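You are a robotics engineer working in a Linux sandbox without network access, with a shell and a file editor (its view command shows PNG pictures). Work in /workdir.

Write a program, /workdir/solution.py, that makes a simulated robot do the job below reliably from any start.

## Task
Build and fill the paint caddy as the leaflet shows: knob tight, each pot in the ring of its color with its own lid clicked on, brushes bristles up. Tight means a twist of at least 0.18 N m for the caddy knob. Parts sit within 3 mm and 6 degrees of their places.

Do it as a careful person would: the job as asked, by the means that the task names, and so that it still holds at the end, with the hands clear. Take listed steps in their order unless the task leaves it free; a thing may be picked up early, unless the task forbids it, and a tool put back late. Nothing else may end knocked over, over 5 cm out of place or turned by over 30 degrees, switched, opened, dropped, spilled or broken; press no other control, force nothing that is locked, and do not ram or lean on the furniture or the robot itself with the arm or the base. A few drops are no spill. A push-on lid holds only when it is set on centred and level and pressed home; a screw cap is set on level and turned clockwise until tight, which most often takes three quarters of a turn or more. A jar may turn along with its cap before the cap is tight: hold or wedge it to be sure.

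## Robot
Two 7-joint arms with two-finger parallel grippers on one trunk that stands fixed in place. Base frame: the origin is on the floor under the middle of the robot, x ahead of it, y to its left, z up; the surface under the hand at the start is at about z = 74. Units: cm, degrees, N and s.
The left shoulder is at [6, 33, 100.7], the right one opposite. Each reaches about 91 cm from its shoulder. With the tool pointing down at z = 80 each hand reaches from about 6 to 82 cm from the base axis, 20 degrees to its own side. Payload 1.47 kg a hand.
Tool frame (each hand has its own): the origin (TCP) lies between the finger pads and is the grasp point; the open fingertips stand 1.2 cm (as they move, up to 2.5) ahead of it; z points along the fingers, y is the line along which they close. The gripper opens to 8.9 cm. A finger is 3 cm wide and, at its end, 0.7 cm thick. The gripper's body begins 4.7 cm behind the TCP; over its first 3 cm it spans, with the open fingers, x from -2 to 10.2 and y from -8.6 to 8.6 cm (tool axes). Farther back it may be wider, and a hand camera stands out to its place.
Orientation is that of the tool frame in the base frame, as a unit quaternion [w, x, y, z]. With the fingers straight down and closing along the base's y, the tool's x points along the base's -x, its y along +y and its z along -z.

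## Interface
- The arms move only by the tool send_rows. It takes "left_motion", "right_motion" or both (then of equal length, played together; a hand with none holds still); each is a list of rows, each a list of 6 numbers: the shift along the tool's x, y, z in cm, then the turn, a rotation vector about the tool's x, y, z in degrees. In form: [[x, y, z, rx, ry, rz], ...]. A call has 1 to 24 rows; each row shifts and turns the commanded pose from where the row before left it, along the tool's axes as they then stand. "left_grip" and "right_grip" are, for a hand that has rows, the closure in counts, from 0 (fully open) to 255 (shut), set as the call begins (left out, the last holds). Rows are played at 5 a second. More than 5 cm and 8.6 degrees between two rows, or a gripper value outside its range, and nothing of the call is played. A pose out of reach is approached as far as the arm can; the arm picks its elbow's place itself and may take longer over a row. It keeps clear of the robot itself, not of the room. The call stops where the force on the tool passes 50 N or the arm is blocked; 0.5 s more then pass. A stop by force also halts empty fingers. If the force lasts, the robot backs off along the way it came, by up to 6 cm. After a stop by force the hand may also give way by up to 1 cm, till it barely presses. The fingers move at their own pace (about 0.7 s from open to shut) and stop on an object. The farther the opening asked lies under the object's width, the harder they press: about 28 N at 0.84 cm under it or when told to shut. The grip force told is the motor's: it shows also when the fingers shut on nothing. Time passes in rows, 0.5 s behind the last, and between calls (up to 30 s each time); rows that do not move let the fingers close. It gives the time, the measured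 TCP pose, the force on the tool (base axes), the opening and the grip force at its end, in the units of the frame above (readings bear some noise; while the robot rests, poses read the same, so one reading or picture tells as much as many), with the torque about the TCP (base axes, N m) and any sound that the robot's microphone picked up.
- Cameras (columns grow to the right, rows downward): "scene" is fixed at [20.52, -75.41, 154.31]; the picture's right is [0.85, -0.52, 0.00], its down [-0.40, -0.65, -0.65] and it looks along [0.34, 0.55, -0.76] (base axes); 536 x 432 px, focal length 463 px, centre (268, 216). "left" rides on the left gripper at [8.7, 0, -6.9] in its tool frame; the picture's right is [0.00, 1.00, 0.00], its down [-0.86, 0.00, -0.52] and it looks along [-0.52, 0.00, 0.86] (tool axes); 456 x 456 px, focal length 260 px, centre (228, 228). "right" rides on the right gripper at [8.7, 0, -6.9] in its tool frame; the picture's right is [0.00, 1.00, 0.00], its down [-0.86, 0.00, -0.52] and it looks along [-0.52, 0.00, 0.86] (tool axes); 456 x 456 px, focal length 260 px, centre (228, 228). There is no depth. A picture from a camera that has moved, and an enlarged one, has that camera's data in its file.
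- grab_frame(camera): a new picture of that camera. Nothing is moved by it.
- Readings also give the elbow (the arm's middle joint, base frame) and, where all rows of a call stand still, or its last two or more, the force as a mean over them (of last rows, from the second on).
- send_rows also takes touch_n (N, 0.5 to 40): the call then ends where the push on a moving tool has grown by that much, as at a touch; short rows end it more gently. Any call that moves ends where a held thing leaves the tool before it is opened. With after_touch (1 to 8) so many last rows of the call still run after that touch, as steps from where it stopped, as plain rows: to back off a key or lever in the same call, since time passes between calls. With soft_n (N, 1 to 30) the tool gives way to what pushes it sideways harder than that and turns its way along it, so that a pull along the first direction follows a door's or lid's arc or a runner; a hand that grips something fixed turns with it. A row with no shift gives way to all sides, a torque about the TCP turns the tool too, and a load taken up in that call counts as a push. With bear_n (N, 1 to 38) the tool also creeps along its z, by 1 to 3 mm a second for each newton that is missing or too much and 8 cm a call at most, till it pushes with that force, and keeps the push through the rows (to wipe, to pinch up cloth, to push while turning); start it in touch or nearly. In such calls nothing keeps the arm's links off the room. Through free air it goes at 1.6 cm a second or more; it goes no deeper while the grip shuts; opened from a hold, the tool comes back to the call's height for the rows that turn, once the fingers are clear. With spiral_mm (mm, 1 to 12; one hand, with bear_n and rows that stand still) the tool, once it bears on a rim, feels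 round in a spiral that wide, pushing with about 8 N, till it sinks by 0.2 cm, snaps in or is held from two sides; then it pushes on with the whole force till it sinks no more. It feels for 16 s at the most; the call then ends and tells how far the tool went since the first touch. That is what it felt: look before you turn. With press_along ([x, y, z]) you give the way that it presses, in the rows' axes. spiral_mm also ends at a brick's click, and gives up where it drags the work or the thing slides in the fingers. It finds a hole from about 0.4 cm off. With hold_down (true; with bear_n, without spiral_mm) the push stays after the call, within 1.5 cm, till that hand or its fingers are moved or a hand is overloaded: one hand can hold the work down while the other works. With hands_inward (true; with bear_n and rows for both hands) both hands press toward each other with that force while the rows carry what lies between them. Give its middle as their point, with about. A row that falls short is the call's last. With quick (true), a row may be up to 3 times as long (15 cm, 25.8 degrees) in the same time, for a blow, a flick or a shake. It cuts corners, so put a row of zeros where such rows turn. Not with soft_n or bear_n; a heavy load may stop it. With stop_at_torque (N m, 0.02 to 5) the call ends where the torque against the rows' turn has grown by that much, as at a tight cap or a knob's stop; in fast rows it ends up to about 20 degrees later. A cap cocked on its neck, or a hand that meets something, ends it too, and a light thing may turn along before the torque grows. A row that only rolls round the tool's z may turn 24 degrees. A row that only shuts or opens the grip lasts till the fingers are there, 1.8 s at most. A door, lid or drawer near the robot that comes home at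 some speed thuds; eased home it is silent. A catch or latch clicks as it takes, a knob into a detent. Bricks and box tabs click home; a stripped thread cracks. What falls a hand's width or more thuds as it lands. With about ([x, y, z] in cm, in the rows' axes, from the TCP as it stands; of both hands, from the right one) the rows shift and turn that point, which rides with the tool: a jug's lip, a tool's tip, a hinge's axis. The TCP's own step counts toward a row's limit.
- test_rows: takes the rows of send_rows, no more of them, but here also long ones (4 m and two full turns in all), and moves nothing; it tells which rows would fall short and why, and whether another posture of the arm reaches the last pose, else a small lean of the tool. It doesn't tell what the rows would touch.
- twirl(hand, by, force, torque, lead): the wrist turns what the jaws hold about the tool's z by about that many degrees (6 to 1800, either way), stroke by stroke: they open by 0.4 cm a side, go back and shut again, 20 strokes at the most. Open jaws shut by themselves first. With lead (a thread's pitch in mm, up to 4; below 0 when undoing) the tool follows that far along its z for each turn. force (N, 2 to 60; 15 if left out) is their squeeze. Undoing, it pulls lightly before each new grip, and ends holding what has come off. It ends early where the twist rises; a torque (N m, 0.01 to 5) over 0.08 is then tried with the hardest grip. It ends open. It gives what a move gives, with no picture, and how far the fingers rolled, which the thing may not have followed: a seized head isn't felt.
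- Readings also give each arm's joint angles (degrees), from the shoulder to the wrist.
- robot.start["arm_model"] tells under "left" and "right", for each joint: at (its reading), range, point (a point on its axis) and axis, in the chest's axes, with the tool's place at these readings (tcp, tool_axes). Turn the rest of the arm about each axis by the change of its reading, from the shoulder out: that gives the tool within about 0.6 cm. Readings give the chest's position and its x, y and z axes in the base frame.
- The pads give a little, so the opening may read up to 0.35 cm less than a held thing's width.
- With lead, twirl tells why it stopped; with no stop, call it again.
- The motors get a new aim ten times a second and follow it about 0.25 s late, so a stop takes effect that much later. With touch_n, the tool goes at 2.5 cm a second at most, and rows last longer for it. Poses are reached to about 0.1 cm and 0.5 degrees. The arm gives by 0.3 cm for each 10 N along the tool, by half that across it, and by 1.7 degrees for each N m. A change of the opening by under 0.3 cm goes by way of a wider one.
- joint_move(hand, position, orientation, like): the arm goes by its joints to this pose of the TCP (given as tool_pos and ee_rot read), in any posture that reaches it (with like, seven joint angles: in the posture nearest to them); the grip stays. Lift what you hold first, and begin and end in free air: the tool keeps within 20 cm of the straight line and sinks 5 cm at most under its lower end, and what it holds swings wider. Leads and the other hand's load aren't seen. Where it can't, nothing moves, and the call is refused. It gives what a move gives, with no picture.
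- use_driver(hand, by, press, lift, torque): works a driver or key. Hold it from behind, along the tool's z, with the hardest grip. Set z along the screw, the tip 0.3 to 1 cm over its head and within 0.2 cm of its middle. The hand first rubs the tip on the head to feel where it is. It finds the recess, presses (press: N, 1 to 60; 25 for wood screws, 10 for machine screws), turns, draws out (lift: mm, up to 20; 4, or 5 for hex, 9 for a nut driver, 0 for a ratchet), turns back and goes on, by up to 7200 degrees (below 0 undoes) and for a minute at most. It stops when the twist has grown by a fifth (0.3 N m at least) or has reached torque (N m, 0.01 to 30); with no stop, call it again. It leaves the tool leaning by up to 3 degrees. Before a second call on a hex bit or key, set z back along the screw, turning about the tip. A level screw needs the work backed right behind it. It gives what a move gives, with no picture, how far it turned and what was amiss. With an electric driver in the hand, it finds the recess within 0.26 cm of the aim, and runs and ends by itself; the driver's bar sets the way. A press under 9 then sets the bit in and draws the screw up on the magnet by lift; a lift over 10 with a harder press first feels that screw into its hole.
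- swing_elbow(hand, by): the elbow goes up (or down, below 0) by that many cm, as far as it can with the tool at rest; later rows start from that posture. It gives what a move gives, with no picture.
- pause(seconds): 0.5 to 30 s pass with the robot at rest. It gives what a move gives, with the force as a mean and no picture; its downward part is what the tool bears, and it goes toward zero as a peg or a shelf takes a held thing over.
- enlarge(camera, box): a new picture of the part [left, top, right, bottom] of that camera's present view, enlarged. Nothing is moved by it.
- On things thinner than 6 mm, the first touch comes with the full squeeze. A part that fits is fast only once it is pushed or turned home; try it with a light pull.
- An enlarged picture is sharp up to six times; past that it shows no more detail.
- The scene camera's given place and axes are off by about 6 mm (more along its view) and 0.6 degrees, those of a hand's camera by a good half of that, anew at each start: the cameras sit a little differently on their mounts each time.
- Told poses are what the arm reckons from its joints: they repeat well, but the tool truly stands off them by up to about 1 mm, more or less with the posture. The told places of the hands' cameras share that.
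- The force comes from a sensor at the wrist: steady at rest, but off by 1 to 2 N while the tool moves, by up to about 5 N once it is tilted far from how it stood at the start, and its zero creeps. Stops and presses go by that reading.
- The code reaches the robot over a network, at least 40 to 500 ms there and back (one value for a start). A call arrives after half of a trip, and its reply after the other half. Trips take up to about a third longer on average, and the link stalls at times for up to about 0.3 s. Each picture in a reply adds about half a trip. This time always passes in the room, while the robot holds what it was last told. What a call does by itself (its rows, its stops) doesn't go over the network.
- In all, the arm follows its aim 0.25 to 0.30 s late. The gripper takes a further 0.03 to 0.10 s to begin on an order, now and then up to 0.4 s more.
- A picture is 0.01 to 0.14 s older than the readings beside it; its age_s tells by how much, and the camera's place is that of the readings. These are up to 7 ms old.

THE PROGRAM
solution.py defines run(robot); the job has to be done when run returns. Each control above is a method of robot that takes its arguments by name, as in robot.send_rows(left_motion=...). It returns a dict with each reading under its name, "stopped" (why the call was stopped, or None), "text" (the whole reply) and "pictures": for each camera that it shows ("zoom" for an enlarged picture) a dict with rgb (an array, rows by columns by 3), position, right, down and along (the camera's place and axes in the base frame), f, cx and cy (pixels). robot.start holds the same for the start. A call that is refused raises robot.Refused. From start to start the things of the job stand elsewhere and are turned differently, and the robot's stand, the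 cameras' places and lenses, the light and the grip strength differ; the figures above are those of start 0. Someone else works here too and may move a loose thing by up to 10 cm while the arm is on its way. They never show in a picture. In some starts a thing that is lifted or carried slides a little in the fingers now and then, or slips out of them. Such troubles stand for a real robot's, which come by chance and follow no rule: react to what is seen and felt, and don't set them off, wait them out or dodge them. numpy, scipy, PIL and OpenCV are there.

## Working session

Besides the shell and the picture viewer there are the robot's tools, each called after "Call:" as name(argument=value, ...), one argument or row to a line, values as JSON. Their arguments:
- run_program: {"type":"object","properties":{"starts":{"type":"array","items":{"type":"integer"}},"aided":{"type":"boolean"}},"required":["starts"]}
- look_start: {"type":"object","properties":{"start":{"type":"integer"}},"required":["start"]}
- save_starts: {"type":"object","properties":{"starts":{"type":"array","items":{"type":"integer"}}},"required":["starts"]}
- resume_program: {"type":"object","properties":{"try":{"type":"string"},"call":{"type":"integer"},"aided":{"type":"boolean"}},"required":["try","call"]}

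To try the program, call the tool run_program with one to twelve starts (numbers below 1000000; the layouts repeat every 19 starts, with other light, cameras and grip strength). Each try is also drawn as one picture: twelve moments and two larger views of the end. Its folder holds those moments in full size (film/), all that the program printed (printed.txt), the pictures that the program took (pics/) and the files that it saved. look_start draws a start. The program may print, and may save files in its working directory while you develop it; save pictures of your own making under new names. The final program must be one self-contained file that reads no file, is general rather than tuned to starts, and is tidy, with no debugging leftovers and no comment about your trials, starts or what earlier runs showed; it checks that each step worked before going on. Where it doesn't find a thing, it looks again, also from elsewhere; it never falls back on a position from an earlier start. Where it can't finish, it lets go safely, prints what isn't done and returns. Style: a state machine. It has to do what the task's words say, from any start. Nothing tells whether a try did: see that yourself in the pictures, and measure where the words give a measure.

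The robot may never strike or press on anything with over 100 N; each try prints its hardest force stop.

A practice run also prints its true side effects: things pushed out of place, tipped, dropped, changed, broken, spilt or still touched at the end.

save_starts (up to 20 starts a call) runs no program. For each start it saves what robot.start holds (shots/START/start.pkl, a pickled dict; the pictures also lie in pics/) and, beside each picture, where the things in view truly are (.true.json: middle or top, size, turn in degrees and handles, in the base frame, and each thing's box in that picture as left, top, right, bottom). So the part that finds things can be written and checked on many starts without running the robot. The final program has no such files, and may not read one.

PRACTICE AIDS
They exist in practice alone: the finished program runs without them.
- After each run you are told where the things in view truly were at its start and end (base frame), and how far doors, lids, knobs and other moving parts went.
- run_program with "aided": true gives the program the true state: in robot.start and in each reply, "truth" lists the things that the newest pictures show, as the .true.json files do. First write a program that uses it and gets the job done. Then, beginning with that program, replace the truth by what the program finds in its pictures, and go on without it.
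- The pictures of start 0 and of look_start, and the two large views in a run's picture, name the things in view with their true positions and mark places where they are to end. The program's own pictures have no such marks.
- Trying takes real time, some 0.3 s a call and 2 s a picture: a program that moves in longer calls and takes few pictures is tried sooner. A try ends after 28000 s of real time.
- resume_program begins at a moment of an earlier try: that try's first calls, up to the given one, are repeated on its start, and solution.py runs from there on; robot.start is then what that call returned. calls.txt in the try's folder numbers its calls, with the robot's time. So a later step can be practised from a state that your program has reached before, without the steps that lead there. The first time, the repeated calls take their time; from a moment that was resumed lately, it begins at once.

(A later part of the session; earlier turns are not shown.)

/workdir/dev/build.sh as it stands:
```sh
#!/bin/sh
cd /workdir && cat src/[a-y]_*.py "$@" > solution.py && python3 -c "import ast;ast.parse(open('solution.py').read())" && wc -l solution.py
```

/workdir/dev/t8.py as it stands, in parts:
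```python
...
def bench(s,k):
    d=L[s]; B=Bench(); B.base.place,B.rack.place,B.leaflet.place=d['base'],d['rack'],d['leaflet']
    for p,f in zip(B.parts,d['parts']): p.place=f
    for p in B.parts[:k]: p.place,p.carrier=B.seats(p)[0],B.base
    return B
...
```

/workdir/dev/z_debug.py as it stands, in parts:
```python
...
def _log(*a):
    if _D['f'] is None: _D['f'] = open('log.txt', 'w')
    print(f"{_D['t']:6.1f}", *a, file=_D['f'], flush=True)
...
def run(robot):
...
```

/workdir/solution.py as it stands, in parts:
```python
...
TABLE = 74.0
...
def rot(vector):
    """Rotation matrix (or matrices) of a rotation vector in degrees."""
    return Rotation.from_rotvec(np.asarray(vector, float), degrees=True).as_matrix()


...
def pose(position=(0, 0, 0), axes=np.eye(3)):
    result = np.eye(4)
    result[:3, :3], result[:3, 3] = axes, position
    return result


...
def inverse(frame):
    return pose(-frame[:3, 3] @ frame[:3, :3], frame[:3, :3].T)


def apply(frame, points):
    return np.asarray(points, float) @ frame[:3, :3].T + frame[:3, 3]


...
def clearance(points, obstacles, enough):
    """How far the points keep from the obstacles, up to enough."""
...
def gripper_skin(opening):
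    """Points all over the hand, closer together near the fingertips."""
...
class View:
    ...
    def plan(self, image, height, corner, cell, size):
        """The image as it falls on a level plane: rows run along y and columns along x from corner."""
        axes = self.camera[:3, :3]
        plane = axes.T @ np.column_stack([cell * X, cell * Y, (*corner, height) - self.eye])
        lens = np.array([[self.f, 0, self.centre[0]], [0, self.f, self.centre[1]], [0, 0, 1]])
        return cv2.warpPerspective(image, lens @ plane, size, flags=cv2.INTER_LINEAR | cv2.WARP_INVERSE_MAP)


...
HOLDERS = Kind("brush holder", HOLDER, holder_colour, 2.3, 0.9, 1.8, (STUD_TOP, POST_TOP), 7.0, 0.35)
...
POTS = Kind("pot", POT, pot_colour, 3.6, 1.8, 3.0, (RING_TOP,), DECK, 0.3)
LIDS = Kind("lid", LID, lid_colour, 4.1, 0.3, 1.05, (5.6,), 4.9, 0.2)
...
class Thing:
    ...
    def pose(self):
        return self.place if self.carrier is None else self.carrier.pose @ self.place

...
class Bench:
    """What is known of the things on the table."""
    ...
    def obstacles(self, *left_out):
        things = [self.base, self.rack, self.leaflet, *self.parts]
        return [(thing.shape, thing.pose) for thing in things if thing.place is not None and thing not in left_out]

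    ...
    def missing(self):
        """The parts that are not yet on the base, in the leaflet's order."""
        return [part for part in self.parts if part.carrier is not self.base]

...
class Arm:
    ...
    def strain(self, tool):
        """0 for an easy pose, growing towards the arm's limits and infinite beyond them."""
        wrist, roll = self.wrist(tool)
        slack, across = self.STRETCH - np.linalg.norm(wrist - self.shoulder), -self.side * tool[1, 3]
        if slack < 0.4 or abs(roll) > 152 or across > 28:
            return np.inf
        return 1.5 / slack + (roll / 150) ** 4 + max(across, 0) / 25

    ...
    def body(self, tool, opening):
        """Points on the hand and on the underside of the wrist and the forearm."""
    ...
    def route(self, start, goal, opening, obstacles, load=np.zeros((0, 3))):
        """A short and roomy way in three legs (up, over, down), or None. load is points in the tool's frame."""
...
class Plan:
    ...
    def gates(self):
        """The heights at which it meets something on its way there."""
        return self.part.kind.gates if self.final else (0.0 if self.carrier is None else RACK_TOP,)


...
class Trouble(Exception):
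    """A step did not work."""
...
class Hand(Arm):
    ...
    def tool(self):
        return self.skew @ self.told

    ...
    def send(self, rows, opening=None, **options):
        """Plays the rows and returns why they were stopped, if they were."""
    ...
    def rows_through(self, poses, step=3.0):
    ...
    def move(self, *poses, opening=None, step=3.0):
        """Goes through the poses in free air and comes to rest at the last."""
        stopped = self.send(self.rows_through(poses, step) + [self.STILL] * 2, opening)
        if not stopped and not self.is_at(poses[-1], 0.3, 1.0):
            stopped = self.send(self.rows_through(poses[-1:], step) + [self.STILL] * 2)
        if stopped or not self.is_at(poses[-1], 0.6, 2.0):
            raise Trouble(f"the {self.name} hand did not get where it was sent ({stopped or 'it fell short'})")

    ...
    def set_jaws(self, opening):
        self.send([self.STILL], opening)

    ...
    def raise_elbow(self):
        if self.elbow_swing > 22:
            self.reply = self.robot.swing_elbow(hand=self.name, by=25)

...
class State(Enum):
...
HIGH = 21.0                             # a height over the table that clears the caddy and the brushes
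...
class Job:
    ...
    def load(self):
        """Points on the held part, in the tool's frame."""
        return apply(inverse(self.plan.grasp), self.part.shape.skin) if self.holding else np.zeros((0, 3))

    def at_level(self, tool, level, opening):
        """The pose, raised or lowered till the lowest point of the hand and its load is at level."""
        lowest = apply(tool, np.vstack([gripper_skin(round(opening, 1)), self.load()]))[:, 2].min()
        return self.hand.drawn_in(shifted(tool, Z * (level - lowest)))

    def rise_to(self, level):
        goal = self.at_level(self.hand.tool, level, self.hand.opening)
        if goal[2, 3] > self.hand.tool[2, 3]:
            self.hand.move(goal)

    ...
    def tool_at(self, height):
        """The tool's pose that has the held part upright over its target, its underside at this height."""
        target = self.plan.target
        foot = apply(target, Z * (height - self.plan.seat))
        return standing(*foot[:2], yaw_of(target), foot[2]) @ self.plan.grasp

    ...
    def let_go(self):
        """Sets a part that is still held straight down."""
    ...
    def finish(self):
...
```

```bash
cd /workdir && cat > dev/z_inject.py <<'E'

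# ---- development tail: drops on purpose
_I = {'skip': set(), 'todo': None, 'rng': None}
_missing = Bench.missing
Bench.missing = lambda self: [p for p in _missing(self) if p not in _I['skip']]
_carry = Job.carry
def _drop(self, tilt):
    hand, rng = self.hand, _I['rng']
    goal = self.tool_at(self.plan.gates[0] + 2.5)
    hand.raise_elbow()
    up, over, down = hand.route(hand.tool, goal, hand.opening, self.bench.obstacles(), self.load())
    k = int(rng.uniform(0.0, _I.get('far', 0.8)) * len(over))
    hand.move(*up, up[-1], *over[:k])
    if tilt:
        low = apply(hand.tool, np.vstack([gripper_skin(round(hand.opening, 1)), self.load()]))[:, 2].min()
        done = False
        for amount in (tilt, 0.8 * tilt, 0.6 * tilt):
            for up_by in (0, 3, 6, 10):
                for sign in (1, -1):
                    way = [self.at_level(hand.tool @ pose(axes=rot(Y * sign * a)), low + up_by, hand.opening) for a in np.linspace(0, amount, 7)]
                    if not done and all(hand.strain(t) < 6 and hand.body(t, 5)[:, 2].min() > TABLE + 2 and clearance(np.vstack([hand.body(t, 5), apply(t, self.load())]), self.bench.obstacles(), 2) > 0.8 for t in way):
                        hand.move(*way); _log('  INJECT tilt', sign * amount, 'at', hand.tool[:3, 3])
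                        hand.set_jaws(self.part.kind.width + 1.5); hand.send([hand.STILL] * 4)
                        frame = hand.tool @ inverse(self.plan.grasp)
                        hand.move(*way[::-1]); done = True
    if not tilt or not done:
        _log('  INJECT moving at', hand.tool[:3, 3])
        hand.send(hand.rows_through(over[k:k + 4] or [hand.tool]) + [hand.STILL] * 2, self.part.kind.width + 0.7)
    hand.set_jaws(0)
    raise Trouble('injected drop')
def _carry2(self):
    p = self.part
    if self.plan.final and not getattr(p, 'injected', False):
        for item in _I['todo']:
            if item[0] in p.kind.name and not (item[0] == 'brush' and p.kind is HOLDERS):
                p.injected = True; _I['todo'].remove(item)
                if item[1] is not None: _drop(self, item[1])
                break
    return _carry(self)
Job.carry = _carry2
def MAIN(j):
    key = tuple(j.robot.start['right_tool_pos']); _I['rng'] = rng = np.random.default_rng(int(abs(sum(key)) * 100) + SEED)
    _I['todo'] = list(MENU(rng)); _log('menu', _I['todo'], key)
    finish, j.finish, state = j.finish, lambda: None, State.SURVEY
    for _ in range(8):
        j.run(state)
        p = j.part
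        if p is None or not j.bench.missing(): break
        _log('GIVE UP', p, j.faults); print('GIVE UP', p)
        try: j.let_go(); j.rise_to(TABLE + HIGH)
        except Trouble: pass
        _I['skip'] |= {p} | {q for q in j.bench.parts if q.kind is LIDS and p.kind is POTS and q.colour == p.colour} | (set(j.bench.parts[:4]) if p in j.bench.parts[:4] else set())
        j.setbacks, j.holding, state = 0, False, State.CHOOSE
    finish()
E
cat > dev/z_menu.py <<'E'
SEED = 0
MOST_SETBACKS_A_PART = 5
def MENU(rng):
    stack = [('spacer', 0), ('holder', 80), ('grip', 50), ('knob', 70)]
    return [stack[k] for k in rng.permutation(4)[:2]] + [('pot', 80), ('lid', None), ('lid', 85), ('lid', 0), ('brush', None), ('brush', 0), ('brush', 0)]
E
dev/build.sh dev/z_debug.py dev/z_inject.py dev/z_menu.py && python3 -m pyflakes solution.py 2>&1 | head
```

```text
2082 solution.py
python3.13: No module named pyflakes
```

Call:
run_program(
  starts=[18,25,41,45],
  aided=true,
)

```text
start 18: the program ran to its end; ended at 5142 s after 2079 calls; force stops 0; side effects: none; picture: runs/018_start18/film.png
truly, at the start (base frame, cm): caddy base middle [59.1, 2.5, 81.0], turned -91.0 degrees; red paint pot middle [67.7, 52.1, 75.9], turned 24.0 degrees; orange paint pot middle [81.1, 25.8, 75.9], turned -164.0 degrees; yellow paint pot middle [41.0, 16.1, 75.9], turned 132.0 degrees; green paint pot middle [67.7, 19.2, 75.9], turned 92.0 degrees; blue paint pot middle [61.9, 34.1, 75.9], turned -1.0 degrees; purple paint pot middle [38.0, 43.4, 75.9], turned -43.0 degrees; spacer tube middle [59.5, 19.0, 76.6], turned -176.0 degrees; brush holder middle [38.6, 0.6, 74.9], turned 81.0 degrees; carrying grip middle [46.2, 22.6, 76.0], turned 130.0 degrees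; chubby brush middle [63.8, -15.7, 83.1], turned 73.0 degrees; chubby brush middle [62.2, -21.0, 83.1], turned 143.0 degrees; chubby brush middle [60.6, -26.2, 83.1], turned -147.0 degrees; chubby brush middle [59.0, -31.5, 83.1], turned -77.0 degrees; red pot lid middle [51.5, -30.7, 74.6], turned -103.0 degrees; orange pot lid middle [37.5, -11.5, 74.6], turned 56.0 degrees
truly, at the end (base frame, cm): caddy base middle [59.1, 2.5, 81.0], turned -91.0 degrees; red paint pot middle [51.8, 2.7, 77.7], turned -22.0 degrees; orange paint pot middle [55.3, -3.7, 77.7], turned -104.0 degrees; yellow paint pot middle [62.7, -3.8, 77.7], turned 71.0 degrees; green paint pot middle [66.4, 2.4, 77.7], turned 72.0 degrees; blue paint pot middle [62.9, 8.7, 77.7], turned -78.0 degrees; purple paint pot middle [55.6, 8.9, 77.7], turned 15.0 degrees; spacer tube middle [59.0, 2.5, 78.4], turned 99.0 degrees; brush holder middle [59.1, 2.5, 81.9], turned -2.0 degrees; carrying grip middle [59.1, 2.5, 84.8], turned 91.0 degrees; chubby brush middle [61.5, 4.8, 84.3], turned 74.0 degrees; chubby brush middle [61.4, 0.2, 84.3], turned 9.0 degrees; chubby brush middle [56.9, 4.7, 84.3], turned 81.0 degrees; chubby brush middle [56.8, 0.4, 84.3], turned -34.0 degrees; red pot lid middle [51.8, 2.7, 79.5], turned -37.0 degrees; orange pot lid middle [55.3, -3.7, 79.5], turned 55.0 degrees
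Trouble: injected drop
Trouble: injected drop
Trouble: injected drop
Trouble: injected drop
Trouble: the yellow lid does not go into its place
Trouble: the yellow lid does not go into its place
Trouble: the yellow lid does not go into its place
Trouble: the yellow lid does not go into its place
Trouble: the yellow lid does not go into its place
GIVE UP yellow lid
Trouble: injected drop
Trouble: the fingers did not close on the blue lid
Trouble: injected drop
Trouble: the right hand did not get where it was sent (stopped in row 5 (right hand): the held thing left the tool; the commanded pose is now the measured one)
Trouble: injected drop
Not done: the yellow lid does not go into its place

start 25: the program ran to its end; ended at 8266 s after 3376 calls; force stops 0; side effects: none; picture: runs/018_start25/film.png
truly, at the start (base frame, cm): caddy base middle [60.2, -11.1, 81.0], turned -82.0 degrees; red paint pot middle [53.9, 5.4, 75.9], turned -41.0 degrees; orange paint pot middle [79.2, 18.0, 75.9], turned 134.0 degrees; yellow paint pot middle [51.6, 28.3, 75.9], turned -7.0 degrees; green paint pot middle [48.3, 13.4, 75.9], turned -76.0 degrees; blue paint pot middle [64.6, 31.3, 75.9], turned 88.0 degrees; purple paint pot middle [40.0, 25.8, 75.9], turned 157.0 degrees; spacer tube middle [39.7, -13.2, 76.6], turned 113.0 degrees; brush holder middle [39.2, 11.7, 74.9], turned -147.0 degrees; carrying grip middle [57.2, 24.6, 76.0], turned 87.0 degrees; chubby brush middle [64.0, -27.4, 83.1], turned 88.0 degrees; chubby brush middle [63.8, -32.9, 83.1], turned 158.0 degrees; chubby brush middle [63.6, -38.4, 83.1], turned -132.0 degrees; chubby brush middle [63.4, -43.9, 83.1], turned -62.0 degrees; red pot lid middle [42.4, -24.3, 74.6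], turned -77.0 degrees; orange pot lid middle [75.6, -43.5, 74.6], turned -59.0 degrees
truly, at the end (base frame, cm): caddy base middle [60.2, -11.1, 81.0], turned -82.0 degrees; red paint pot middle [53.0, -12.1, 77.7], turned -64.0 degrees; orange paint pot middle [57.5, -17.9, 77.7], turned 75.0 degrees; yellow paint pot middle [64.8, -16.8, 77.7], turned 38.0 degrees; green paint pot middle [67.4, -10.0, 77.7], turned 43.0 degrees; blue paint pot middle [62.9, -4.3, 77.7], turned 50.0 degrees; purple paint pot middle [55.7, -5.3, 77.7], turned -169.0 degrees; spacer tube middle [60.3, -11.0, 78.4], turned 44.0 degrees; brush holder middle [47.1, 0.2, 74.9], turned -44.0 degrees; carrying grip middle [57.2, 24.6, 76.0], turned 87.0 degrees; chubby brush middle [62.1, -8.4, 84.3], turned 91.0 degrees; chubby brush middle [64.4, -27.0, 83.1], turned 122.0 degrees; chubby brush middle [60.3, -16.9, 77.0], turned 48.0 degrees; chubby brush middle [62.8, -12.9, 84.3], turned -97.0 degrees; red pot lid middle [53.0, -12.1, 79.5], turned -39.0 degrees; orange pot lid middle [70.4, -18.4, 74.6], turned -172.0 degrees
Trouble: injected drop
Trouble: the fingers did not close on the black brush holder
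Trouble: the fingers did not close on the black brush holder
Trouble: the fingers did not close on the black brush holder
Trouble: the fingers did not close on the black brush holder
GIVE UP black brush holder
Trouble: the right hand did not get where it was sent (stopped in row 8 (right hand): the held thing left the tool; the commanded pose is now the measured one)
Trouble: injected drop
Trouble: the right hand did not get where it was sent (stopped in row 24 (right hand): the held thing left the tool; the commanded pose is now the measured one)
Trouble: the blue lid does not go into its place
Trouble: the right hand did not get where it was sent (it fell short)
Trouble: the right hand did not get where it was sent (stopped in row 7 (right hand): the held thing left the tool; the commanded pose is now the measured one)
Trouble: injected drop
Trouble: the right hand did not get where it was sent (it fell short)
Trouble: the right hand did not get where it was sent (it fell short)
Trouble: the right hand did not get where it was sent (it fell short)
Trouble: the right hand did not get where it was sent (stopped in row 19 (right hand): the held thing left the tool; the commanded pose is now the measured one)
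Trouble: no hand can get at the orange lid
Trouble: no hand can get at the orange lid
Trouble: no hand can get at the orange lid
Trouble: no hand can get at the orange lid
Trouble: no hand can get at the orange lid
GIVE UP orange lid
Trouble: injected drop
GIVE UP teal brush
Trouble: injected drop
Trouble: no hand can get at the teal brush
Trouble: no hand can get at the teal brush
Trouble: no hand can get at the teal brush
Trouble: no hand can get at the teal brush
Trouble: no hand can get at the teal brush
GIVE UP teal brush
Not done: no hand can get at the orange lid; the teal brush is not found; no hand can get at the teal brush

start 41: the program ran to its end; ended at 3737 s after 2145 calls; force stops 0; side effects: none; picture: runs/018_start41/film.png
truly, at the start (base frame, cm): caddy base middle [61.4, -12.8, 81.0], turned -85.0 degrees; red paint pot middle [42.3, 21.7, 75.9], turned -146.0 degrees; orange paint pot middle [66.3, 13.3, 75.9], turned 86.0 degrees; yellow paint pot middle [70.6, 26.1, 75.9], turned 99.0 degrees; green paint pot middle [48.6, 14.4, 75.9], turned -158.0 degrees; blue paint pot middle [68.2, 1.5, 75.9], turned 179.0 degrees; purple paint pot middle [53.8, 3.4, 75.9], turned 6.0 degrees; spacer tube middle [42.7, -12.4, 76.6], turned 9.0 degrees; brush holder middle [76.5, 11.0, 74.9], turned -156.0 degrees; carrying grip middle [80.9, 19.1, 76.0], turned -57.0 degrees; chubby brush middle [71.8, -38.7, 83.1], turned 84.0 degrees; chubby brush middle [71.2, -44.2, 83.1], turned 154.0 degrees; chubby brush middle [70.6, -49.7, 83.1], turned -136.0 degrees; chubby brush middle [70.0, -55.2, 83.1], turned -66.0 degrees; red pot lid middle [62.7, -40.6, 74.6], turned -151.0 degrees; orange pot lid middle [39.6, -51.7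, 74.6], turned -154.0 degrees
truly, at the end (base frame, cm): caddy base middle [61.4, -12.8, 81.0], turned -85.0 degrees; red paint pot middle [42.3, 21.7, 75.9], turned -146.0 degrees; orange paint pot middle [66.3, 13.3, 75.9], turned 86.0 degrees; yellow paint pot middle [70.6, 26.1, 75.9], turned 99.0 degrees; green paint pot middle [48.6, 14.4, 75.9], turned -158.0 degrees; blue paint pot middle [68.2, 1.5, 75.9], turned 179.0 degrees; purple paint pot middle [43.0, 3.1, 75.9], turned 49.0 degrees; spacer tube middle [61.4, -12.8, 78.4], turned 4.0 degrees; brush holder middle [92.1, 3.7, 74.9], turned 136.0 degrees; carrying grip middle [80.9, 19.1, 76.0], turned -57.0 degrees; chubby brush middle [71.8, -38.7, 83.1], turned 84.0 degrees; chubby brush middle [71.2, -44.2, 83.1], turned 154.0 degrees; chubby brush middle [70.6, -49.7, 83.1], turned -136.0 degrees; chubby brush middle [70.0, -55.2, 83.1], turned -66.0 degrees; red pot lid middle [62.7, -40.6, 74.6], turned -151.0 degrees; orange pot lid middle [39.6, -51.7, 74.6], turned -154.0 degrees
Trouble: injected drop
Trouble: the purple pot is not seen in the hand
GIVE UP purple pot
018, in run
    if 'MAIN' in globals(): MAIN(j)
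                            ~~~~^^^
  File "solution.py", line 2069, in MAIN
    j.run(state)
    ~~~~~^^^^^^^
  File "solution.py", line 1476, in run
    state = getattr(self, state.name.lower())()
  File "solution.py", line 1939, in g
    out = f(self)
  File "solution.py", line 1706, in choose
    or clearing_plan(bench, self.hands, self.part))
       ~~~~~~~~~~~~~^^^^^^^^^^^^^^^^^^^^^^^^^^^^^^
  File "solution.py", line 1298, in clearing_plan
    neighbours = [other for other in bench.loose() if other is not part and apart(other.pose, part.pose) < 16]
                                                                            ~~~~~^^^^^^^^^^^^^^^^^^^^^^^
  File "solution.py", line 78, in apart
    return float(np.linalg.norm(a[:2, 3] - b[:2, 3]))
                                ~^^^^^^^
TypeError: 'NoneType' object is not subscriptable

start 45: the program ran to its end; ended at 2893 s after 1417 calls; force stops 0; side effects: none; picture: runs/018_start45/film.png
truly, at the start (base frame, cm): caddy base middle [60.8, 1.7, 81.0], turned -87.0 degrees; red paint pot middle [63.4, 51.9, 75.9], turned -102.0 degrees; orange paint pot middle [44.9, 36.7, 75.9], turned -150.0 degrees; yellow paint pot middle [51.8, 43.3, 75.9], turned -127.0 degrees; green paint pot middle [59.7, 24.0, 75.9], turned -17.0 degrees; blue paint pot middle [44.1, 6.7, 75.9], turned -36.0 degrees; purple paint pot middle [40.3, 18.5, 75.9], turned -151.0 degrees; spacer tube middle [49.2, 26.1, 76.6], turned 81.0 degrees; brush holder middle [71.3, 19.0, 74.9], turned -106.0 degrees; carrying grip middle [67.7, 27.6, 76.0], turned -51.0 degrees; chubby brush middle [63.3, -17.0, 83.1], turned 91.0 degrees; chubby brush middle [63.4, -22.5, 83.1], turned 161.0 degrees; chubby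 brush middle [63.5, -28.0, 83.1], turned -129.0 degrees; chubby brush middle [63.6, -33.5, 83.1], turned -59.0 degrees; red pot lid middle [41.2, -31.9, 74.6], turned 29.0 degrees; orange pot lid middle [79.3, -35.1, 74.6], turned -54.0 degrees
truly, at the end (base frame, cm): caddy base middle [60.8, 1.8, 81.0], turned -87.0 degrees; red paint pot middle [53.5, 1.4, 77.7], turned -144.0 degrees; orange paint pot middle [57.5, -4.7, 77.7], turned 115.0 degrees; yellow paint pot middle [64.8, -4.3, 77.7], turned 124.0 degrees; green paint pot middle [68.1, 2.1, 77.7], turned -155.0 degrees; purple paint pot middle [56.9, 7.9, 77.7], turned -49.0 degrees; spacer tube middle [60.8, 1.8, 78.4], turned 20.0 degrees; brush holder middle [60.8, 1.7, 81.9], turned -178.0 degrees; carrying grip middle [60.8, 1.8, 84.8], turned -93.0 degrees; chubby brush middle [63.0, 4.2, 84.3], turned 77.0 degrees; chubby brush middle [63.2, -0.4, 84.3], turned -8.0 degrees; chubby brush middle [63.6, -33.5, 83.1], turned -59.0 degrees; red pot lid middle [53.5, 1.4, 79.5], turned 166.0 degrees; orange pot lid middle [57.5, -4.7, 79.5], turned 2.0 degrees; yellow pot lid middle [64.8, -4.3, 79.5], turned -8.0 degrees; green pot lid middle [68.1, 2.1, 79.5], turned -118.0 degrees
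Trouble: injected drop
Trouble: injected drop
Trouble: injected drop
Trouble: injected drop
Trouble: injected drop
Trouble: the blue lid does not go into its place
Trouble: the blue lid does not go into its place
Trouble: the blue lid does not go into its place
Trouble: the blue lid does not go into its place
Trouble: the blue lid does not go into its place
GIVE UP blue lid
Trouble: injected drop
Trouble: the teal brush does not go into its place
Trouble: the teal brush does not go into its place
Trouble: the right hand did not get where it was sent (it fell short)
Trouble: the teal brush is not seen in its place
GIVE UP teal brush
Trouble: injected drop
GIVE UP teal brush
GIVE UP teal brush
Not done: the blue lid does not go into its place; the teal brush is not found; the teal brush is not found; the teal brush is not found
```

```bash
cd /workdir; cat > dev/ev.sh <<'E'
#!/bin/sh
# events of a run: states, plans, troubles, finds
grep -n "TROUBLE\|INJECT\|  found\|  truth\|GIVE UP\|  plan .*\(tilt [1-9]\|table\)\|menu" /workdir/runs/$1/log.txt | sed "s/ | .*//; s/'size.*'yaw'/yaw/; s/'name': //; s/array//g; s/, 'foot_top_z'/ z/" | grep -v "truth.*brush'" | cut -c1-${W:-190}
E
chmod +x dev/ev.sh; dev/ev.sh 018_start18
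```

```text
1:   0.0 menu [('spacer', 0), ('knob', 70), ('pot', 80), ('lid', None), ('lid', 85), ('lid', 0), ('brush', None), ('brush', 0), ('brush', 0)] (43.43, -15.88, 103.1)
62: 169.5   INJECT moving at [59.32 19.16 97.96]
65: 173.3 TROUBLE injected drop
67: 173.3   truth {'spacer tube', 'centre': [56.0, 22.5, 75.1], yaw: -140.0, 'tilt': 90 z: [73.5, 76.7]}
81: 201.6   found grey spacer ('middle', ([55.83, 22.78, 75.37]), 'axis', ([ 0.67, -0.74, -0.08]), 'fallen', True, 'carrier', False) cpu 8.5
82: 201.6   truth {'spacer tube', 'centre': [56.0, 22.5, 75.1], yaw: -140.0, 'tilt': 90 z: [73.5, 76.7]}
84: 201.6   plan grey spacer left cost 4.8 lean -55 at [57.56 20.85 75.15] tilt 85 yaw -48 -> 89 base cpu 1.0
213: 399.7   INJECT tilt -70 at [47.9  28.54 99.87]
218: 408.5 TROUBLE injected drop
232: 435.3   found gold knob ('middle', ([49.4 , 20.18, 75.45]), 'axis', ([0.88, 0.46, 0.15]), 'fallen', True, 'carrier', False) cpu 4.0
234: 435.3   plan gold knob left cost 4.3 lean 50 at [48.35 19.63 75.27] tilt 81 yaw 28 -> -112 table cpu 0.2
310: 693.4   INJECT tilt 80 at [67.59 19.3  85.5 ]
315: 702.2 TROUBLE injected drop
317: 702.2   truth {'green paint pot', 'centre': [58.2, 20.0, 75.8], yaw: -93.0, 'tilt': 90 z: [73.4, 78.2]}
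329: 728.3   found green pot ('middle', ([58.16, 20.22, 76.38]), 'axis', ([0.93, 0.  , 0.37]), 'fallen', True, 'carrier', False) cpu 4.4
330: 728.3   truth {'green paint pot', 'centre': [58.2, 20.0, 75.8], yaw: -93.0, 'tilt': 90 z: [73.4, 78.2]}
332: 728.3   plan green pot left cost 6.4 lean 50 at [56.4  20.21 75.67] tilt 68 yaw 0 -> -112 table cpu 2.0
354: 776.5   found green pot ('middle', ([58.18, 20.19, 75.83]), 'axis', ([ 1.  , -0.06,  0.01]), 'fallen', True, 'carrier', False) cpu 5.3
355: 776.5   truth {'green paint pot', 'centre': [58.2, 20.0, 75.8], yaw: -93.0, 'tilt': 90 z: [73.4, 78.2]}
357: 776.5   plan green pot left cost 7.1 lean 60 at [56.28 20.3  75.8 ] tilt 89 yaw -3 -> 22 table cpu 2.2
643:1174.4   INJECT tilt 85 at [ 71.18 -16.08 105.03]
648:1183.2 TROUBLE injected drop
650:1183.2   truth {'yellow pot lid', 'centre': [71.8, -13.4, 76.0], yaw: 149.0, 'tilt': 90 z: [73.2, 78.9]}
662:1207.1   found yellow lid ('middle', ([ 71.8 , -13.44,  76.07]), 'axis', ([ 0.47,  0.88, -0.04]), 'fallen', True, 'carrier', False) cpu 4.5
664:1207.1   plan yellow lid right cost 12.0 lean -89 at [ 71.55 -13.91  76.09] tilt 92 yaw 62 -> 106 table cpu 10.0
691:1261.8   plan yellow lid right cost 4.6 lean -35 at [33.63  6.37 76.05] tilt 90 yaw 106 -> -46 base cpu 1.2
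750:1340.5 TROUBLE the yellow lid does not go into its place
752:1340.5   truth {'yellow pot lid', 'centre': [62.4, -3.7, 82.6], yaw: -101.0, 'tilt': 180 z: [82.0, 83.2]}
823:1429.4 TROUBLE the yellow lid does not go into its place
825:1429.4   truth {'yellow pot lid', 'centre': [62.5, -4.0, 82.5], yaw: 94.0, 'tilt': 179 z: [81.9, 83.1]}
898:1526.2 TROUBLE the yellow lid does not go into its place
900:1526.2   truth {'yellow pot lid', 'centre': [62.6, -3.7, 82.5], yaw: 11.0, 'tilt': 180 z: [81.9, 83.1]}
973:1626.0 TROUBLE the yellow lid does not go into its place
975:1626.0   truth {'yellow pot lid', 'centre': [62.7, -4.0, 82.6], yaw: 161.0, 'tilt': 180 z: [82.0, 83.2]}
1045:1711.5 TROUBLE the yellow lid does not go into its place
1047:1711.5   truth {'yellow pot lid', 'centre': [62.4, -3.8, 82.5], yaw: 12.0, 'tilt': 180 z: [81.9, 83.1]}
1048:1711.5 GIVE UP yellow lid ['the yellow lid does not go into its place']
1069:1743.0   INJECT moving at [ 41.27 -26.94  86.87]
1072:1746.8 TROUBLE injected drop
1074:1746.8   truth {'blue pot lid', 'centre': [40.6, -28.5, 74.6], yaw: -144.0, 'tilt': 0 z: [74.0, 75.1]}
1088:1776.6   found blue lid ('middle', ([ 40.69, -28.29,  75.22]), 'axis', ([-0.14, -0.33, -0.93]), 'fallen', True, 'carrier', False) cpu 3.4
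1090:1776.6   plan blue lid right cost 9.0 lean -120 at [ 40.76 -28.12  75.71] tilt 159 yaw -81 -> 16 table cpu 12.2
1104:1818.2 TROUBLE the fingers did not close on the blue lid
1106:1818.2   truth {'blue pot lid', 'centre': [38.7, -28.8, 74.6], yaw: -142.0, 'tilt': 0 z: [74.0, 75.1]}
1125:1864.2   found blue lid ('middle', ([ 38.63, -28.83,  74.83]), 'axis', ([-0.13, -0.06, -0.99]), 'fallen', True, 'carrier', False) cpu 3.2
1126:1864.2   truth {'blue pot lid', 'centre': [38.7, -28.8, 74.6], yaw: -142.0, 'tilt': 0 z: [74.0, 75.1]}
1128:1864.2   plan blue lid right cost 7.9 lean 145 at [ 38.7  -28.79  75.34] tilt 171 yaw -147 -> -45 table cpu 14.1
1147:1920.5   found blue lid ('middle', ([ 38.63, -28.78,  74.69]), 'axis', ([-0.01,  0.08, -1.  ]), 'fallen', True, 'carrier', False) cpu 3.4
1148:1920.5   truth {'blue pot lid', 'centre': [38.7, -28.8, 74.6], yaw: -142.0, 'tilt': 0 z: [74.0, 75.1]}
1150:1920.5   plan blue lid right cost 7.5 lean -130 at [ 38.64 -28.82  75.21] tilt 175 yaw 84 -> 106 table cpu 11.9
1179:1979.1   plan blue lid left cost 2.8 lean 50 at [33.63  6.37 76.05] tilt 90 yaw -93 -> -83 base cpu 0.7
1201:2029.4   found blue lid ('middle', ([31.63,  8.59, 74.59]), 'axis', ([-0.01,  0.03, -1.  ]), 'fallen', True, 'carrier', False) cpu 2.8
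1202:2029.4   truth {'blue pot lid', 'centre': [31.7, 8.4, 74.6], yaw: 11.0, 'tilt': 180 z: [74.0, 75.1]}
1204:2029.4   plan blue lid left cost 6.9 lean -130 at [31.64  8.58 75.11] tilt 178 yaw -132 -> -164 table cpu 11.2
1232:2082.6   plan blue lid left cost 2.8 lean 50 at [33.63  5.63 76.05] tilt 90 yaw -3 -> -83 base cpu 0.8
1251:2126.3   found blue lid ('middle', ([35.33,  7.5 , 74.54]), 'axis', ([-0.,  0., -1.]), 'fallen', True, 'carrier', False) cpu 2.7
1252:2126.3   truth {'blue pot lid', 'centre': [35.4, 7.3, 74.6], yaw: -169.0, 'tilt': 180 z: [74.0, 75.1]}
1254:2126.3   plan blue lid left cost 6.6 lean -130 at [35.33  7.5  75.06] tilt 180 yaw -131 -> -164 table cpu 11.1
1281:2177.7   plan blue lid left cost 2.8 lean 50 at [33.63  5.63 76.05] tilt 90 yaw -3 -> -83 base cpu 0.8
1298:2218.5   found blue lid ('middle', ([35.68,  8.04, 74.54]), 'axis', ([-0.01,  0.  , -1.  ]), 'fallen', True, 'carrier', False) cpu 3.0
1299:2218.5   truth {'blue pot lid', 'centre': [35.7, 7.8, 74.6], yaw: 9.0, 'tilt': 180 z: [74.0, 75.1]}
1301:2218.5   plan blue lid left cost 6.6 lean -130 at [35.69  8.04 75.07] tilt 180 yaw -130 -> -164 table cpu 12.6
1329:2272.7   plan blue lid left cost 2.8 lean 50 at [33.63  5.63 76.05] tilt 90 yaw -3 -> -83 base cpu 0.8
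1346:2313.8   found blue lid ('middle', ([35.2 ,  7.71, 74.56]), 'axis', ([-0.01,  0.01, -1.  ]), 'fallen', True, 'carrier', False) cpu 2.8
1347:2313.8   truth {'blue pot lid', 'centre': [35.3, 7.5, 74.6], yaw: -168.0, 'tilt': 180 z: [74.0, 75.1]}
1349:2313.8   plan blue lid left cost 6.7 lean -130 at [35.2   7.7  75.08] tilt 179 yaw 50 -> -164 table cpu 11.6
1379:2372.7   plan blue lid left cost 2.8 lean 50 at [33.63  5.63 76.05] tilt 90 yaw -3 -> -83 base cpu 0.8
1402:2428.0   found blue lid ('middle', ([35.15,  7.71, 74.54]), 'axis', ([ 0.  , -0.01, -1.  ]), 'fallen', True, 'carrier', False) cpu 3.0
1403:2428.0   truth {'blue pot lid', 'centre': [35.2, 7.5, 74.6], yaw: -168.0, 'tilt': 180 z: [74.0, 75.1]}
1405:2428.0   plan blue lid left cost 6.6 lean -130 at [35.15  7.71 75.07] tilt 180 yaw -131 -> -164 table cpu 11.3
1432:2479.5   plan blue lid left cost 2.8 lean 50 at [33.63  5.63 76.05] tilt 90 yaw -3 -> -83 base cpu 0.9
1438:2489.4   plan blue lid left cost 2.8 lean 50 at [35.74  7.69 76.06] tilt 91 yaw -135 -> -83 base cpu 0.7
1456:2525.8   found blue lid ('middle', ([35.11,  7.22, 74.56]), 'axis', ([ 0.02,  0.  , -1.  ]), 'fallen', True, 'carrier', False) cpu 3.1
1457:2525.8   truth {'blue pot lid', 'centre': [35.1, 7.0, 74.6], yaw: 9.0, 'tilt': 180 z: [74.0, 75.1]}
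1459:2525.8   plan blue lid left cost 6.6 lean -130 at [35.1   7.22 75.08] tilt 179 yaw -133 -> -164 table cpu 12.2
1486:2578.7   plan blue lid left cost 2.8 lean 50 at [33.63  5.63 76.05] tilt 90 yaw -3 -> -83 base cpu 0.8
1503:2619.3   found blue lid ('middle', ([35.5 ,  7.65, 74.55]), 'axis', ([ 0.01, -0.  , -1.  ]), 'fallen', True, 'carrier', False) cpu 3.2
1504:2619.3   truth {'blue pot lid', 'centre': [35.5, 7.4, 74.6], yaw: -173.0, 'tilt': 180 z: [74.0, 75.1]}
1506:2619.3   plan blue lid left cost 6.6 lean -130 at [35.5   7.65 75.07] tilt 179 yaw -132 -> -164 table cpu 12.7
1534:2673.9   plan blue lid left cost 2.8 lean 50 at [33.63  5.63 76.05] tilt 90 yaw -3 -> -83 base cpu 0.7
1551:2714.6   found blue lid ('middle', ([35.25,  7.81, 74.55]), 'axis', ([ 0.  ,  0.01, -1.  ]), 'fallen', True, 'carrier', False) cpu 2.5
1552:2714.6   truth {'blue pot lid', 'centre': [35.3, 7.6, 74.6], yaw: 11.0, 'tilt': 180 z: [74.0, 75.1]}
1554:2714.6   plan blue lid left cost 6.5 lean -130 at [35.25  7.81 75.07] tilt 179 yaw 52 -> -164 table cpu 9.5
1583:2770.4   plan blue lid left cost 2.8 lean 50 at [33.63  5.63 76.05] tilt 90 yaw -3 -> -83 base cpu 0.6
1601:2812.3   found blue lid ('middle', ([35.82,  8.1 , 74.55]), 'axis', ([-0.  ,  0.01, -1.  ]), 'fallen', True, 'carrier', False) cpu 2.2
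1602:2812.3   truth {'blue pot lid', 'centre': [35.8, 7.9, 74.6], yaw: 8.0, 'tilt': 180 z: [74.0, 75.1]}
1604:2812.3   plan blue lid left cost 6.6 lean -130 at [35.82  8.09 75.07] tilt 179 yaw -136 -> -164 table cpu 9.5
1631:2861.1   plan blue lid left cost 2.8 lean 50 at [33.63  5.63 76.05] tilt 90 yaw -3 -> -83 base cpu 0.7
1638:2872.1   plan blue lid left cost 2.8 lean 50 at [35.56  7.8  76.05] tilt 90 yaw -150 -> -83 base cpu 0.5
1645:2879.0   plan blue lid left cost 2.8 lean 50 at [36.75  7.95 76.06] tilt 90 yaw -145 -> -83 base cpu 0.5
1666:2919.0   found blue lid ('middle', ([35.39,  7.38, 74.54]), 'axis', ([ 0.,  0., -1.]), 'fallen', True, 'carrier', False) cpu 2.3
1667:2919.0   truth {'blue pot lid', 'centre': [35.4, 7.2, 74.6], yaw: -168.0, 'tilt': 180 z: [74.0, 75.1]}
1669:2919.0   plan blue lid left cost 6.5 lean -130 at [35.39  7.38 75.06] tilt 180 yaw 54 -> -164 table cpu 9.7
1699:2975.4   plan blue lid left cost 2.8 lean 50 at [33.63  5.63 76.05] tilt 90 yaw -3 -> -83 base cpu 0.8
1721:3029.7   found blue lid ('middle', ([35.25,  7.74, 74.53]), 'axis', ([-0., -0., -1.]), 'fallen', True, 'carrier', False) cpu 3.0
1722:3029.7   truth {'blue pot lid', 'centre': [35.3, 7.5, 74.6], yaw: -169.0, 'tilt': 180 z: [74.0, 75.1]}
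1724:3029.7   plan blue lid left cost 6.5 lean -130 at [35.25  7.74 75.05] tilt 180 yaw 51 -> -164 table cpu 11.8
1754:3089.1   plan blue lid left cost 2.8 lean 50 at [33.63  5.63 76.05] tilt 90 yaw -3 -> -83 base cpu 0.8
1776:3143.8   found blue lid ('middle', ([35.14,  7.81, 74.56]), 'axis', ([-0.01,  0.01, -1.  ]), 'fallen', True, 'carrier', False) cpu 3.1
1777:3143.8   truth {'blue pot lid', 'centre': [35.2, 7.6, 74.6], yaw: -168.0, 'tilt': 180 z: [74.0, 75.1]}
1779:3143.8   plan blue lid left cost 6.6 lean -130 at [35.14  7.8  75.08] tilt 179 yaw 51 -> -164 table cpu 12.1
1807:3201.3   plan blue lid left cost 2.8 lean 50 at [33.63  5.63 76.05] tilt 90 yaw -3 -> -83 base cpu 0.9
1829:3255.8   found blue lid ('middle', ([35.21,  7.61, 74.54]), 'axis', ([-0.  ,  0.01, -1.  ]), 'fallen', True, 'carrier', False) cpu 3.1
1830:3255.8   truth {'blue pot lid', 'centre': [35.3, 7.4, 74.6], yaw: -168.0, 'tilt': 180 z: [74.0, 75.1]}
1832:3255.8   plan blue lid left cost 6.6 lean -130 at [35.21  7.61 75.06] tilt 180 yaw 54 -> -164 table cpu 12.0
1861:3314.5   plan blue lid left cost 2.8 lean 50 at [33.63  5.63 76.05] tilt 90 yaw -3 -> -83 base cpu 0.9
1869:3327.0   plan blue lid left cost 2.8 lean 50 at [35.63  7.71 76.05] tilt 90 yaw 39 -> -83 base cpu 0.7
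1892:3379.9   found blue lid ('middle', ([35.15,  7.57, 74.54]), 'axis', ([-0.01,  0.  , -1.  ]), 'fallen', True, 'carrier', False) cpu 3.0
1893:3379.9   truth {'blue pot lid', 'centre': [35.2, 7.4, 74.6], yaw: -169.0, 'tilt': 180 z: [74.0, 75.1]}
1895:3379.9   plan blue lid left cost 6.6 lean -130 at [35.15  7.57 75.07] tilt 180 yaw -133 -> -164 table cpu 12.6
1921:3431.6   plan blue lid left cost 2.8 lean 50 at [33.63  5.63 76.05] tilt 90 yaw -3 -> -83 base cpu 0.9
1928:3442.9   plan blue lid left cost 3.2 lean 50 at [35.77  7.59 76.05] tilt 90 yaw -123 -> -83 base cpu 1.0
1935:3449.9   plan blue lid left cost 2.8 lean 50 at [35.84  8.79 76.05] tilt 90 yaw -131 -> -83 base cpu 0.8
1955:3489.2   found blue lid ('middle', ([35.18,  7.59, 74.53]), 'axis', ([-0., -0., -1.]), 'fallen', True, 'carrier', False) cpu 3.0
1956:3489.2   truth {'blue pot lid', 'centre': [35.2, 7.4, 74.6], yaw: 11.0, 'tilt': 180 z: [74.0, 75.1]}
1958:3489.2   plan blue lid left cost 6.5 lean -130 at [35.18  7.59 75.05] tilt 180 yaw -133 -> -164 table cpu 12.0
1986:3543.1   plan blue lid left cost 2.8 lean 50 at [33.63  5.63 76.05] tilt 90 yaw -3 -> -83 base cpu 0.9
1993:3554.3   plan blue lid left cost 2.8 lean 50 at [35.72  7.71 76.05] tilt 90 yaw 34 -> -83 base cpu 0.7
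2000:3561.3   plan blue lid left cost 2.8 lean 50 at [36.78  7.98 76.05] tilt 90 yaw -141 -> -83 base cpu 0.7
2020:3599.9   found blue lid ('middle', ([35.29,  7.43, 74.54]), 'axis', ([-0.,  0., -1.]), 'fallen', True, 'carrier', False) cpu 3.0
2021:3599.9   truth {'blue pot lid', 'centre': [35.3, 7.2, 74.6], yaw: -168.0, 'tilt': 180 z: [74.0, 75.1]}
2023:3599.9   plan blue lid left cost 6.5 lean -130 at [35.29  7.43 75.06] tilt 180 yaw -136 -> -164 table cpu 12.1
2051:3653.8   plan blue lid left cost 2.8 lean 50 at [33.63  5.63 76.05] tilt 90 yaw -3 -> -83 base cpu 0.8
2068:3694.6   found blue lid ('middle', ([35.55,  7.45, 74.54]), 'axis', ([-0.  ,  0.01, -1.  ]), 'fallen', True, 'carrier', False) cpu 3.0
2069:3694.6   truth {'blue pot lid', 'centre': [35.6, 7.2, 74.6], yaw: 11.0, 'tilt': 180 z: [74.0, 75.1]}
2071:3694.6   plan blue lid left cost 6.5 lean -130 at [35.56  7.45 75.06] tilt 180 yaw 53 -> -164 table cpu 12.0
2100:3752.8   plan blue lid left cost 2.8 lean 50 at [33.63  5.63 76.05] tilt 90 yaw -3 -> -83 base cpu 0.9
2120:3798.0   found blue lid ('middle', ([35.13,  7.78, 74.56]), 'axis', ([-0.01,  0.01, -1.  ]), 'fallen', True, 'carrier', False) cpu 3.0
2121:3798.0   truth {'blue pot lid', 'centre': [35.2, 7.6, 74.6], yaw: 12.0, 'tilt': 180 z: [74.0, 75.1]}
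2123:3798.0   plan blue lid left cost 6.7 lean -130 at [35.14  7.77 75.09] tilt 179 yaw 49 -> -164 table cpu 12.0
2153:3858.0   plan blue lid left cost 2.8 lean 50 at [33.63  5.63 76.05] tilt 90 yaw -3 -> -83 base cpu 0.8
2173:3903.3   found blue lid ('middle', ([35.37,  7.7 , 74.54]), 'axis', ([ 0.  ,  0.01, -1.  ]), 'fallen', True, 'carrier', False) cpu 2.8
2174:3903.3   truth {'blue pot lid', 'centre': [35.4, 7.5, 74.6], yaw: 10.0, 'tilt': 180 z: [74.0, 75.1]}
2176:3903.3   plan blue lid left cost 6.6 lean -130 at [35.37  7.69 75.07] tilt 180 yaw -136 -> -164 table cpu 11.0
2205:3957.7   plan blue lid left cost 2.8 lean 50 at [33.63  5.63 76.05] tilt 90 yaw -3 -> -83 base cpu 0.8
2223:4000.4   found blue lid ('middle', ([35.9 ,  7.76, 74.53]), 'axis', ([-0.,  0., -1.]), 'fallen', True, 'carrier', False) cpu 3.1
2224:4000.4   truth {'blue pot lid', 'centre': [36.0, 7.6, 74.6], yaw: -167.0, 'tilt': 180 z: [74.0, 75.1]}
2226:4000.4   plan blue lid left cost 6.5 lean -130 at [35.9   7.76 75.06] tilt 180 yaw 55 -> -164 table cpu 11.1
2256:4059.8   plan blue lid left cost 2.8 lean 50 at [33.63  5.63 76.05] tilt 90 yaw -3 -> -83 base cpu 0.7
2274:4101.8   found blue lid ('middle', ([35.3 ,  7.55, 74.54]), 'axis', ([-0.  ,  0.01, -1.  ]), 'fallen', True, 'carrier', False) cpu 3.0
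2275:4101.8   truth {'blue pot lid', 'centre': [35.3, 7.3, 74.6], yaw: -169.0, 'tilt': 180 z: [74.0, 75.1]}
2277:4101.8   plan blue lid left cost 6.6 lean -130 at [35.3   7.55 75.06] tilt 180 yaw -136 -> -164 table cpu 11.8
2304:4154.1   plan blue lid left cost 2.8 lean 50 at [33.63  5.63 76.05] tilt 90 yaw -3 -> -83 base cpu 0.8
2321:4194.9   found blue lid ('middle', ([35.34,  7.49, 74.53]), 'axis', ([-0.,  0., -1.]), 'fallen', True, 'carrier', False) cpu 3.0
2322:4194.9   truth {'blue pot lid', 'centre': [35.4, 7.3, 74.6], yaw: 12.0, 'tilt': 180 z: [74.0, 75.1]}
2324:4194.9   plan blue lid left cost 6.5 lean -130 at [35.34  7.49 75.06] tilt 180 yaw 55 -> -164 table cpu 12.2
2354:4254.7   plan blue lid left cost 2.8 lean 50 at [33.63  5.63 76.05] tilt 90 yaw -3 -> -83 base cpu 0.8
2376:4309.2   found blue lid ('middle', ([35.19,  7.61, 74.54]), 'axis', ([-0.  , -0.01, -1.  ]), 'fallen', True, 'carrier', False) cpu 2.9
2377:4309.2   truth {'blue pot lid', 'centre': [35.2, 7.4, 74.6], yaw: 10.0, 'tilt': 180 z: [74.0, 75.1]}
2379:4309.2   plan blue lid left cost 6.5 lean -130 at [35.19  7.61 75.06] tilt 180 yaw -135 -> -164 table cpu 11.6
2407:4362.2   plan blue lid left cost 2.8 lean 50 at [33.63  5.63 76.05] tilt 90 yaw -3 -> -83 base cpu 0.8
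2424:4403.3   found blue lid ('middle', ([35.53,  7.43, 74.55]), 'axis', ([-0.  , -0.01, -1.  ]), 'fallen', True, 'carrier', False) cpu 3.0
2425:4403.3   truth {'blue pot lid', 'centre': [35.6, 7.2, 74.6], yaw: -169.0, 'tilt': 180 z: [74.0, 75.1]}
2427:4403.3   plan blue lid left cost 6.6 lean -130 at [35.53  7.43 75.07] tilt 179 yaw -131 -> -164 table cpu 12.0
2455:4457.1   plan blue lid left cost 2.8 lean 50 at [33.63  5.63 76.05] tilt 90 yaw -3 -> -83 base cpu 0.8
2470:4496.2   found blue lid ('middle', ([35.27,  7.76, 74.55]), 'axis', ([-0.01, -0.01, -1.  ]), 'fallen', True, 'carrier', False) cpu 3.1
2471:4496.2   truth {'blue pot lid', 'centre': [35.3, 7.5, 74.6], yaw: 11.0, 'tilt': 180 z: [74.0, 75.1]}
2473:4496.2   plan blue lid left cost 6.5 lean -130 at [35.27  7.76 75.07] tilt 179 yaw -135 -> -164 table cpu 11.7
2500:4547.8   plan blue lid left cost 2.8 lean 50 at [33.63  5.63 76.05] tilt 90 yaw -3 -> -83 base cpu 0.9
2681:4796.3   INJECT moving at [ 62.54 -16.95  98.28]
2684:4799.9 TROUBLE injected drop
2686:4799.9   truth {'brush holder', 'centre': [59.1, 2.5, 81.9], yaw: -2.0, 'tilt': 0 z: [81.0, 82.8]}
2701:4825.6   found teal brush ('middle', ([58.49, -8.78, 76.43]), 'axis', ([0.04, 0.98, 0.21]), 'fallen', True, 'carrier', False) cpu 8.9
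2702:4825.6   truth {'brush holder', 'centre': [59.1, 2.5, 81.9], yaw: -2.0, 'tilt': 0 z: [81.0, 82.8]}
2708:4825.6   plan teal brush right cost 9.4 lean -55 at [ 58.16 -17.13  74.63] tilt 78 yaw -92 -> 126 table cpu 2.0
2720:4851.9 TROUBLE the right hand did not get where it was sent (stopped in row 5 (right hand): the held thing left the tool; the commanded pose is now the measured one)
2722:4851.9   truth {'brush holder', 'centre': [59.1, 2.5, 81.9], yaw: -2.0, 'tilt': 0 z: [81.0, 82.8]}
2738:4882.3   found teal brush ('middle', ([58.88, -9.92, 75.92]), 'axis', ([-0.04,  0.99,  0.15]), 'fallen', True, 'carrier', False) cpu 9.2
2739:4882.3   truth {'brush holder', 'centre': [59.1, 2.5, 81.9], yaw: -2.0, 'tilt': 0 z: [81.0, 82.8]}
2745:4882.3   plan teal brush right cost 12.1 lean -55 at [ 59.2  -18.36  74.64] tilt 81 yaw -149 -> -61 base cpu 1.9
2792:4961.9   INJECT moving at [ 58.99 -15.6  105.79]
2795:4965.5 TROUBLE injected drop
2797:4965.5   truth {'brush holder', 'centre': [59.1, 2.5, 81.9], yaw: -2.0, 'tilt': 0 z: [81.0, 82.8]}
2801:4965.5   truth {'brush block', 'centre': [61.4, -23.6, 76.3], yaw: -107.0, 'tilt': 0 z: [74.0, 78.6]}
2814:4993.3   found teal brush ('middle', ([ 51.36, -11.7 ,  74.75]), 'axis', ([-0.76,  0.65, -0.02]), 'fallen', True, 'carrier', False) cpu 8.0
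2815:4993.3   truth {'brush holder', 'centre': [59.1, 2.5, 81.9], yaw: -2.0, 'tilt': 0 z: [81.0, 82.8]}
2821:4993.3   plan teal brush right cost 2.8 lean -50 at [ 57.88 -17.22  74.89] tilt 91 yaw 140 -> 136 base cpu 0.6
```

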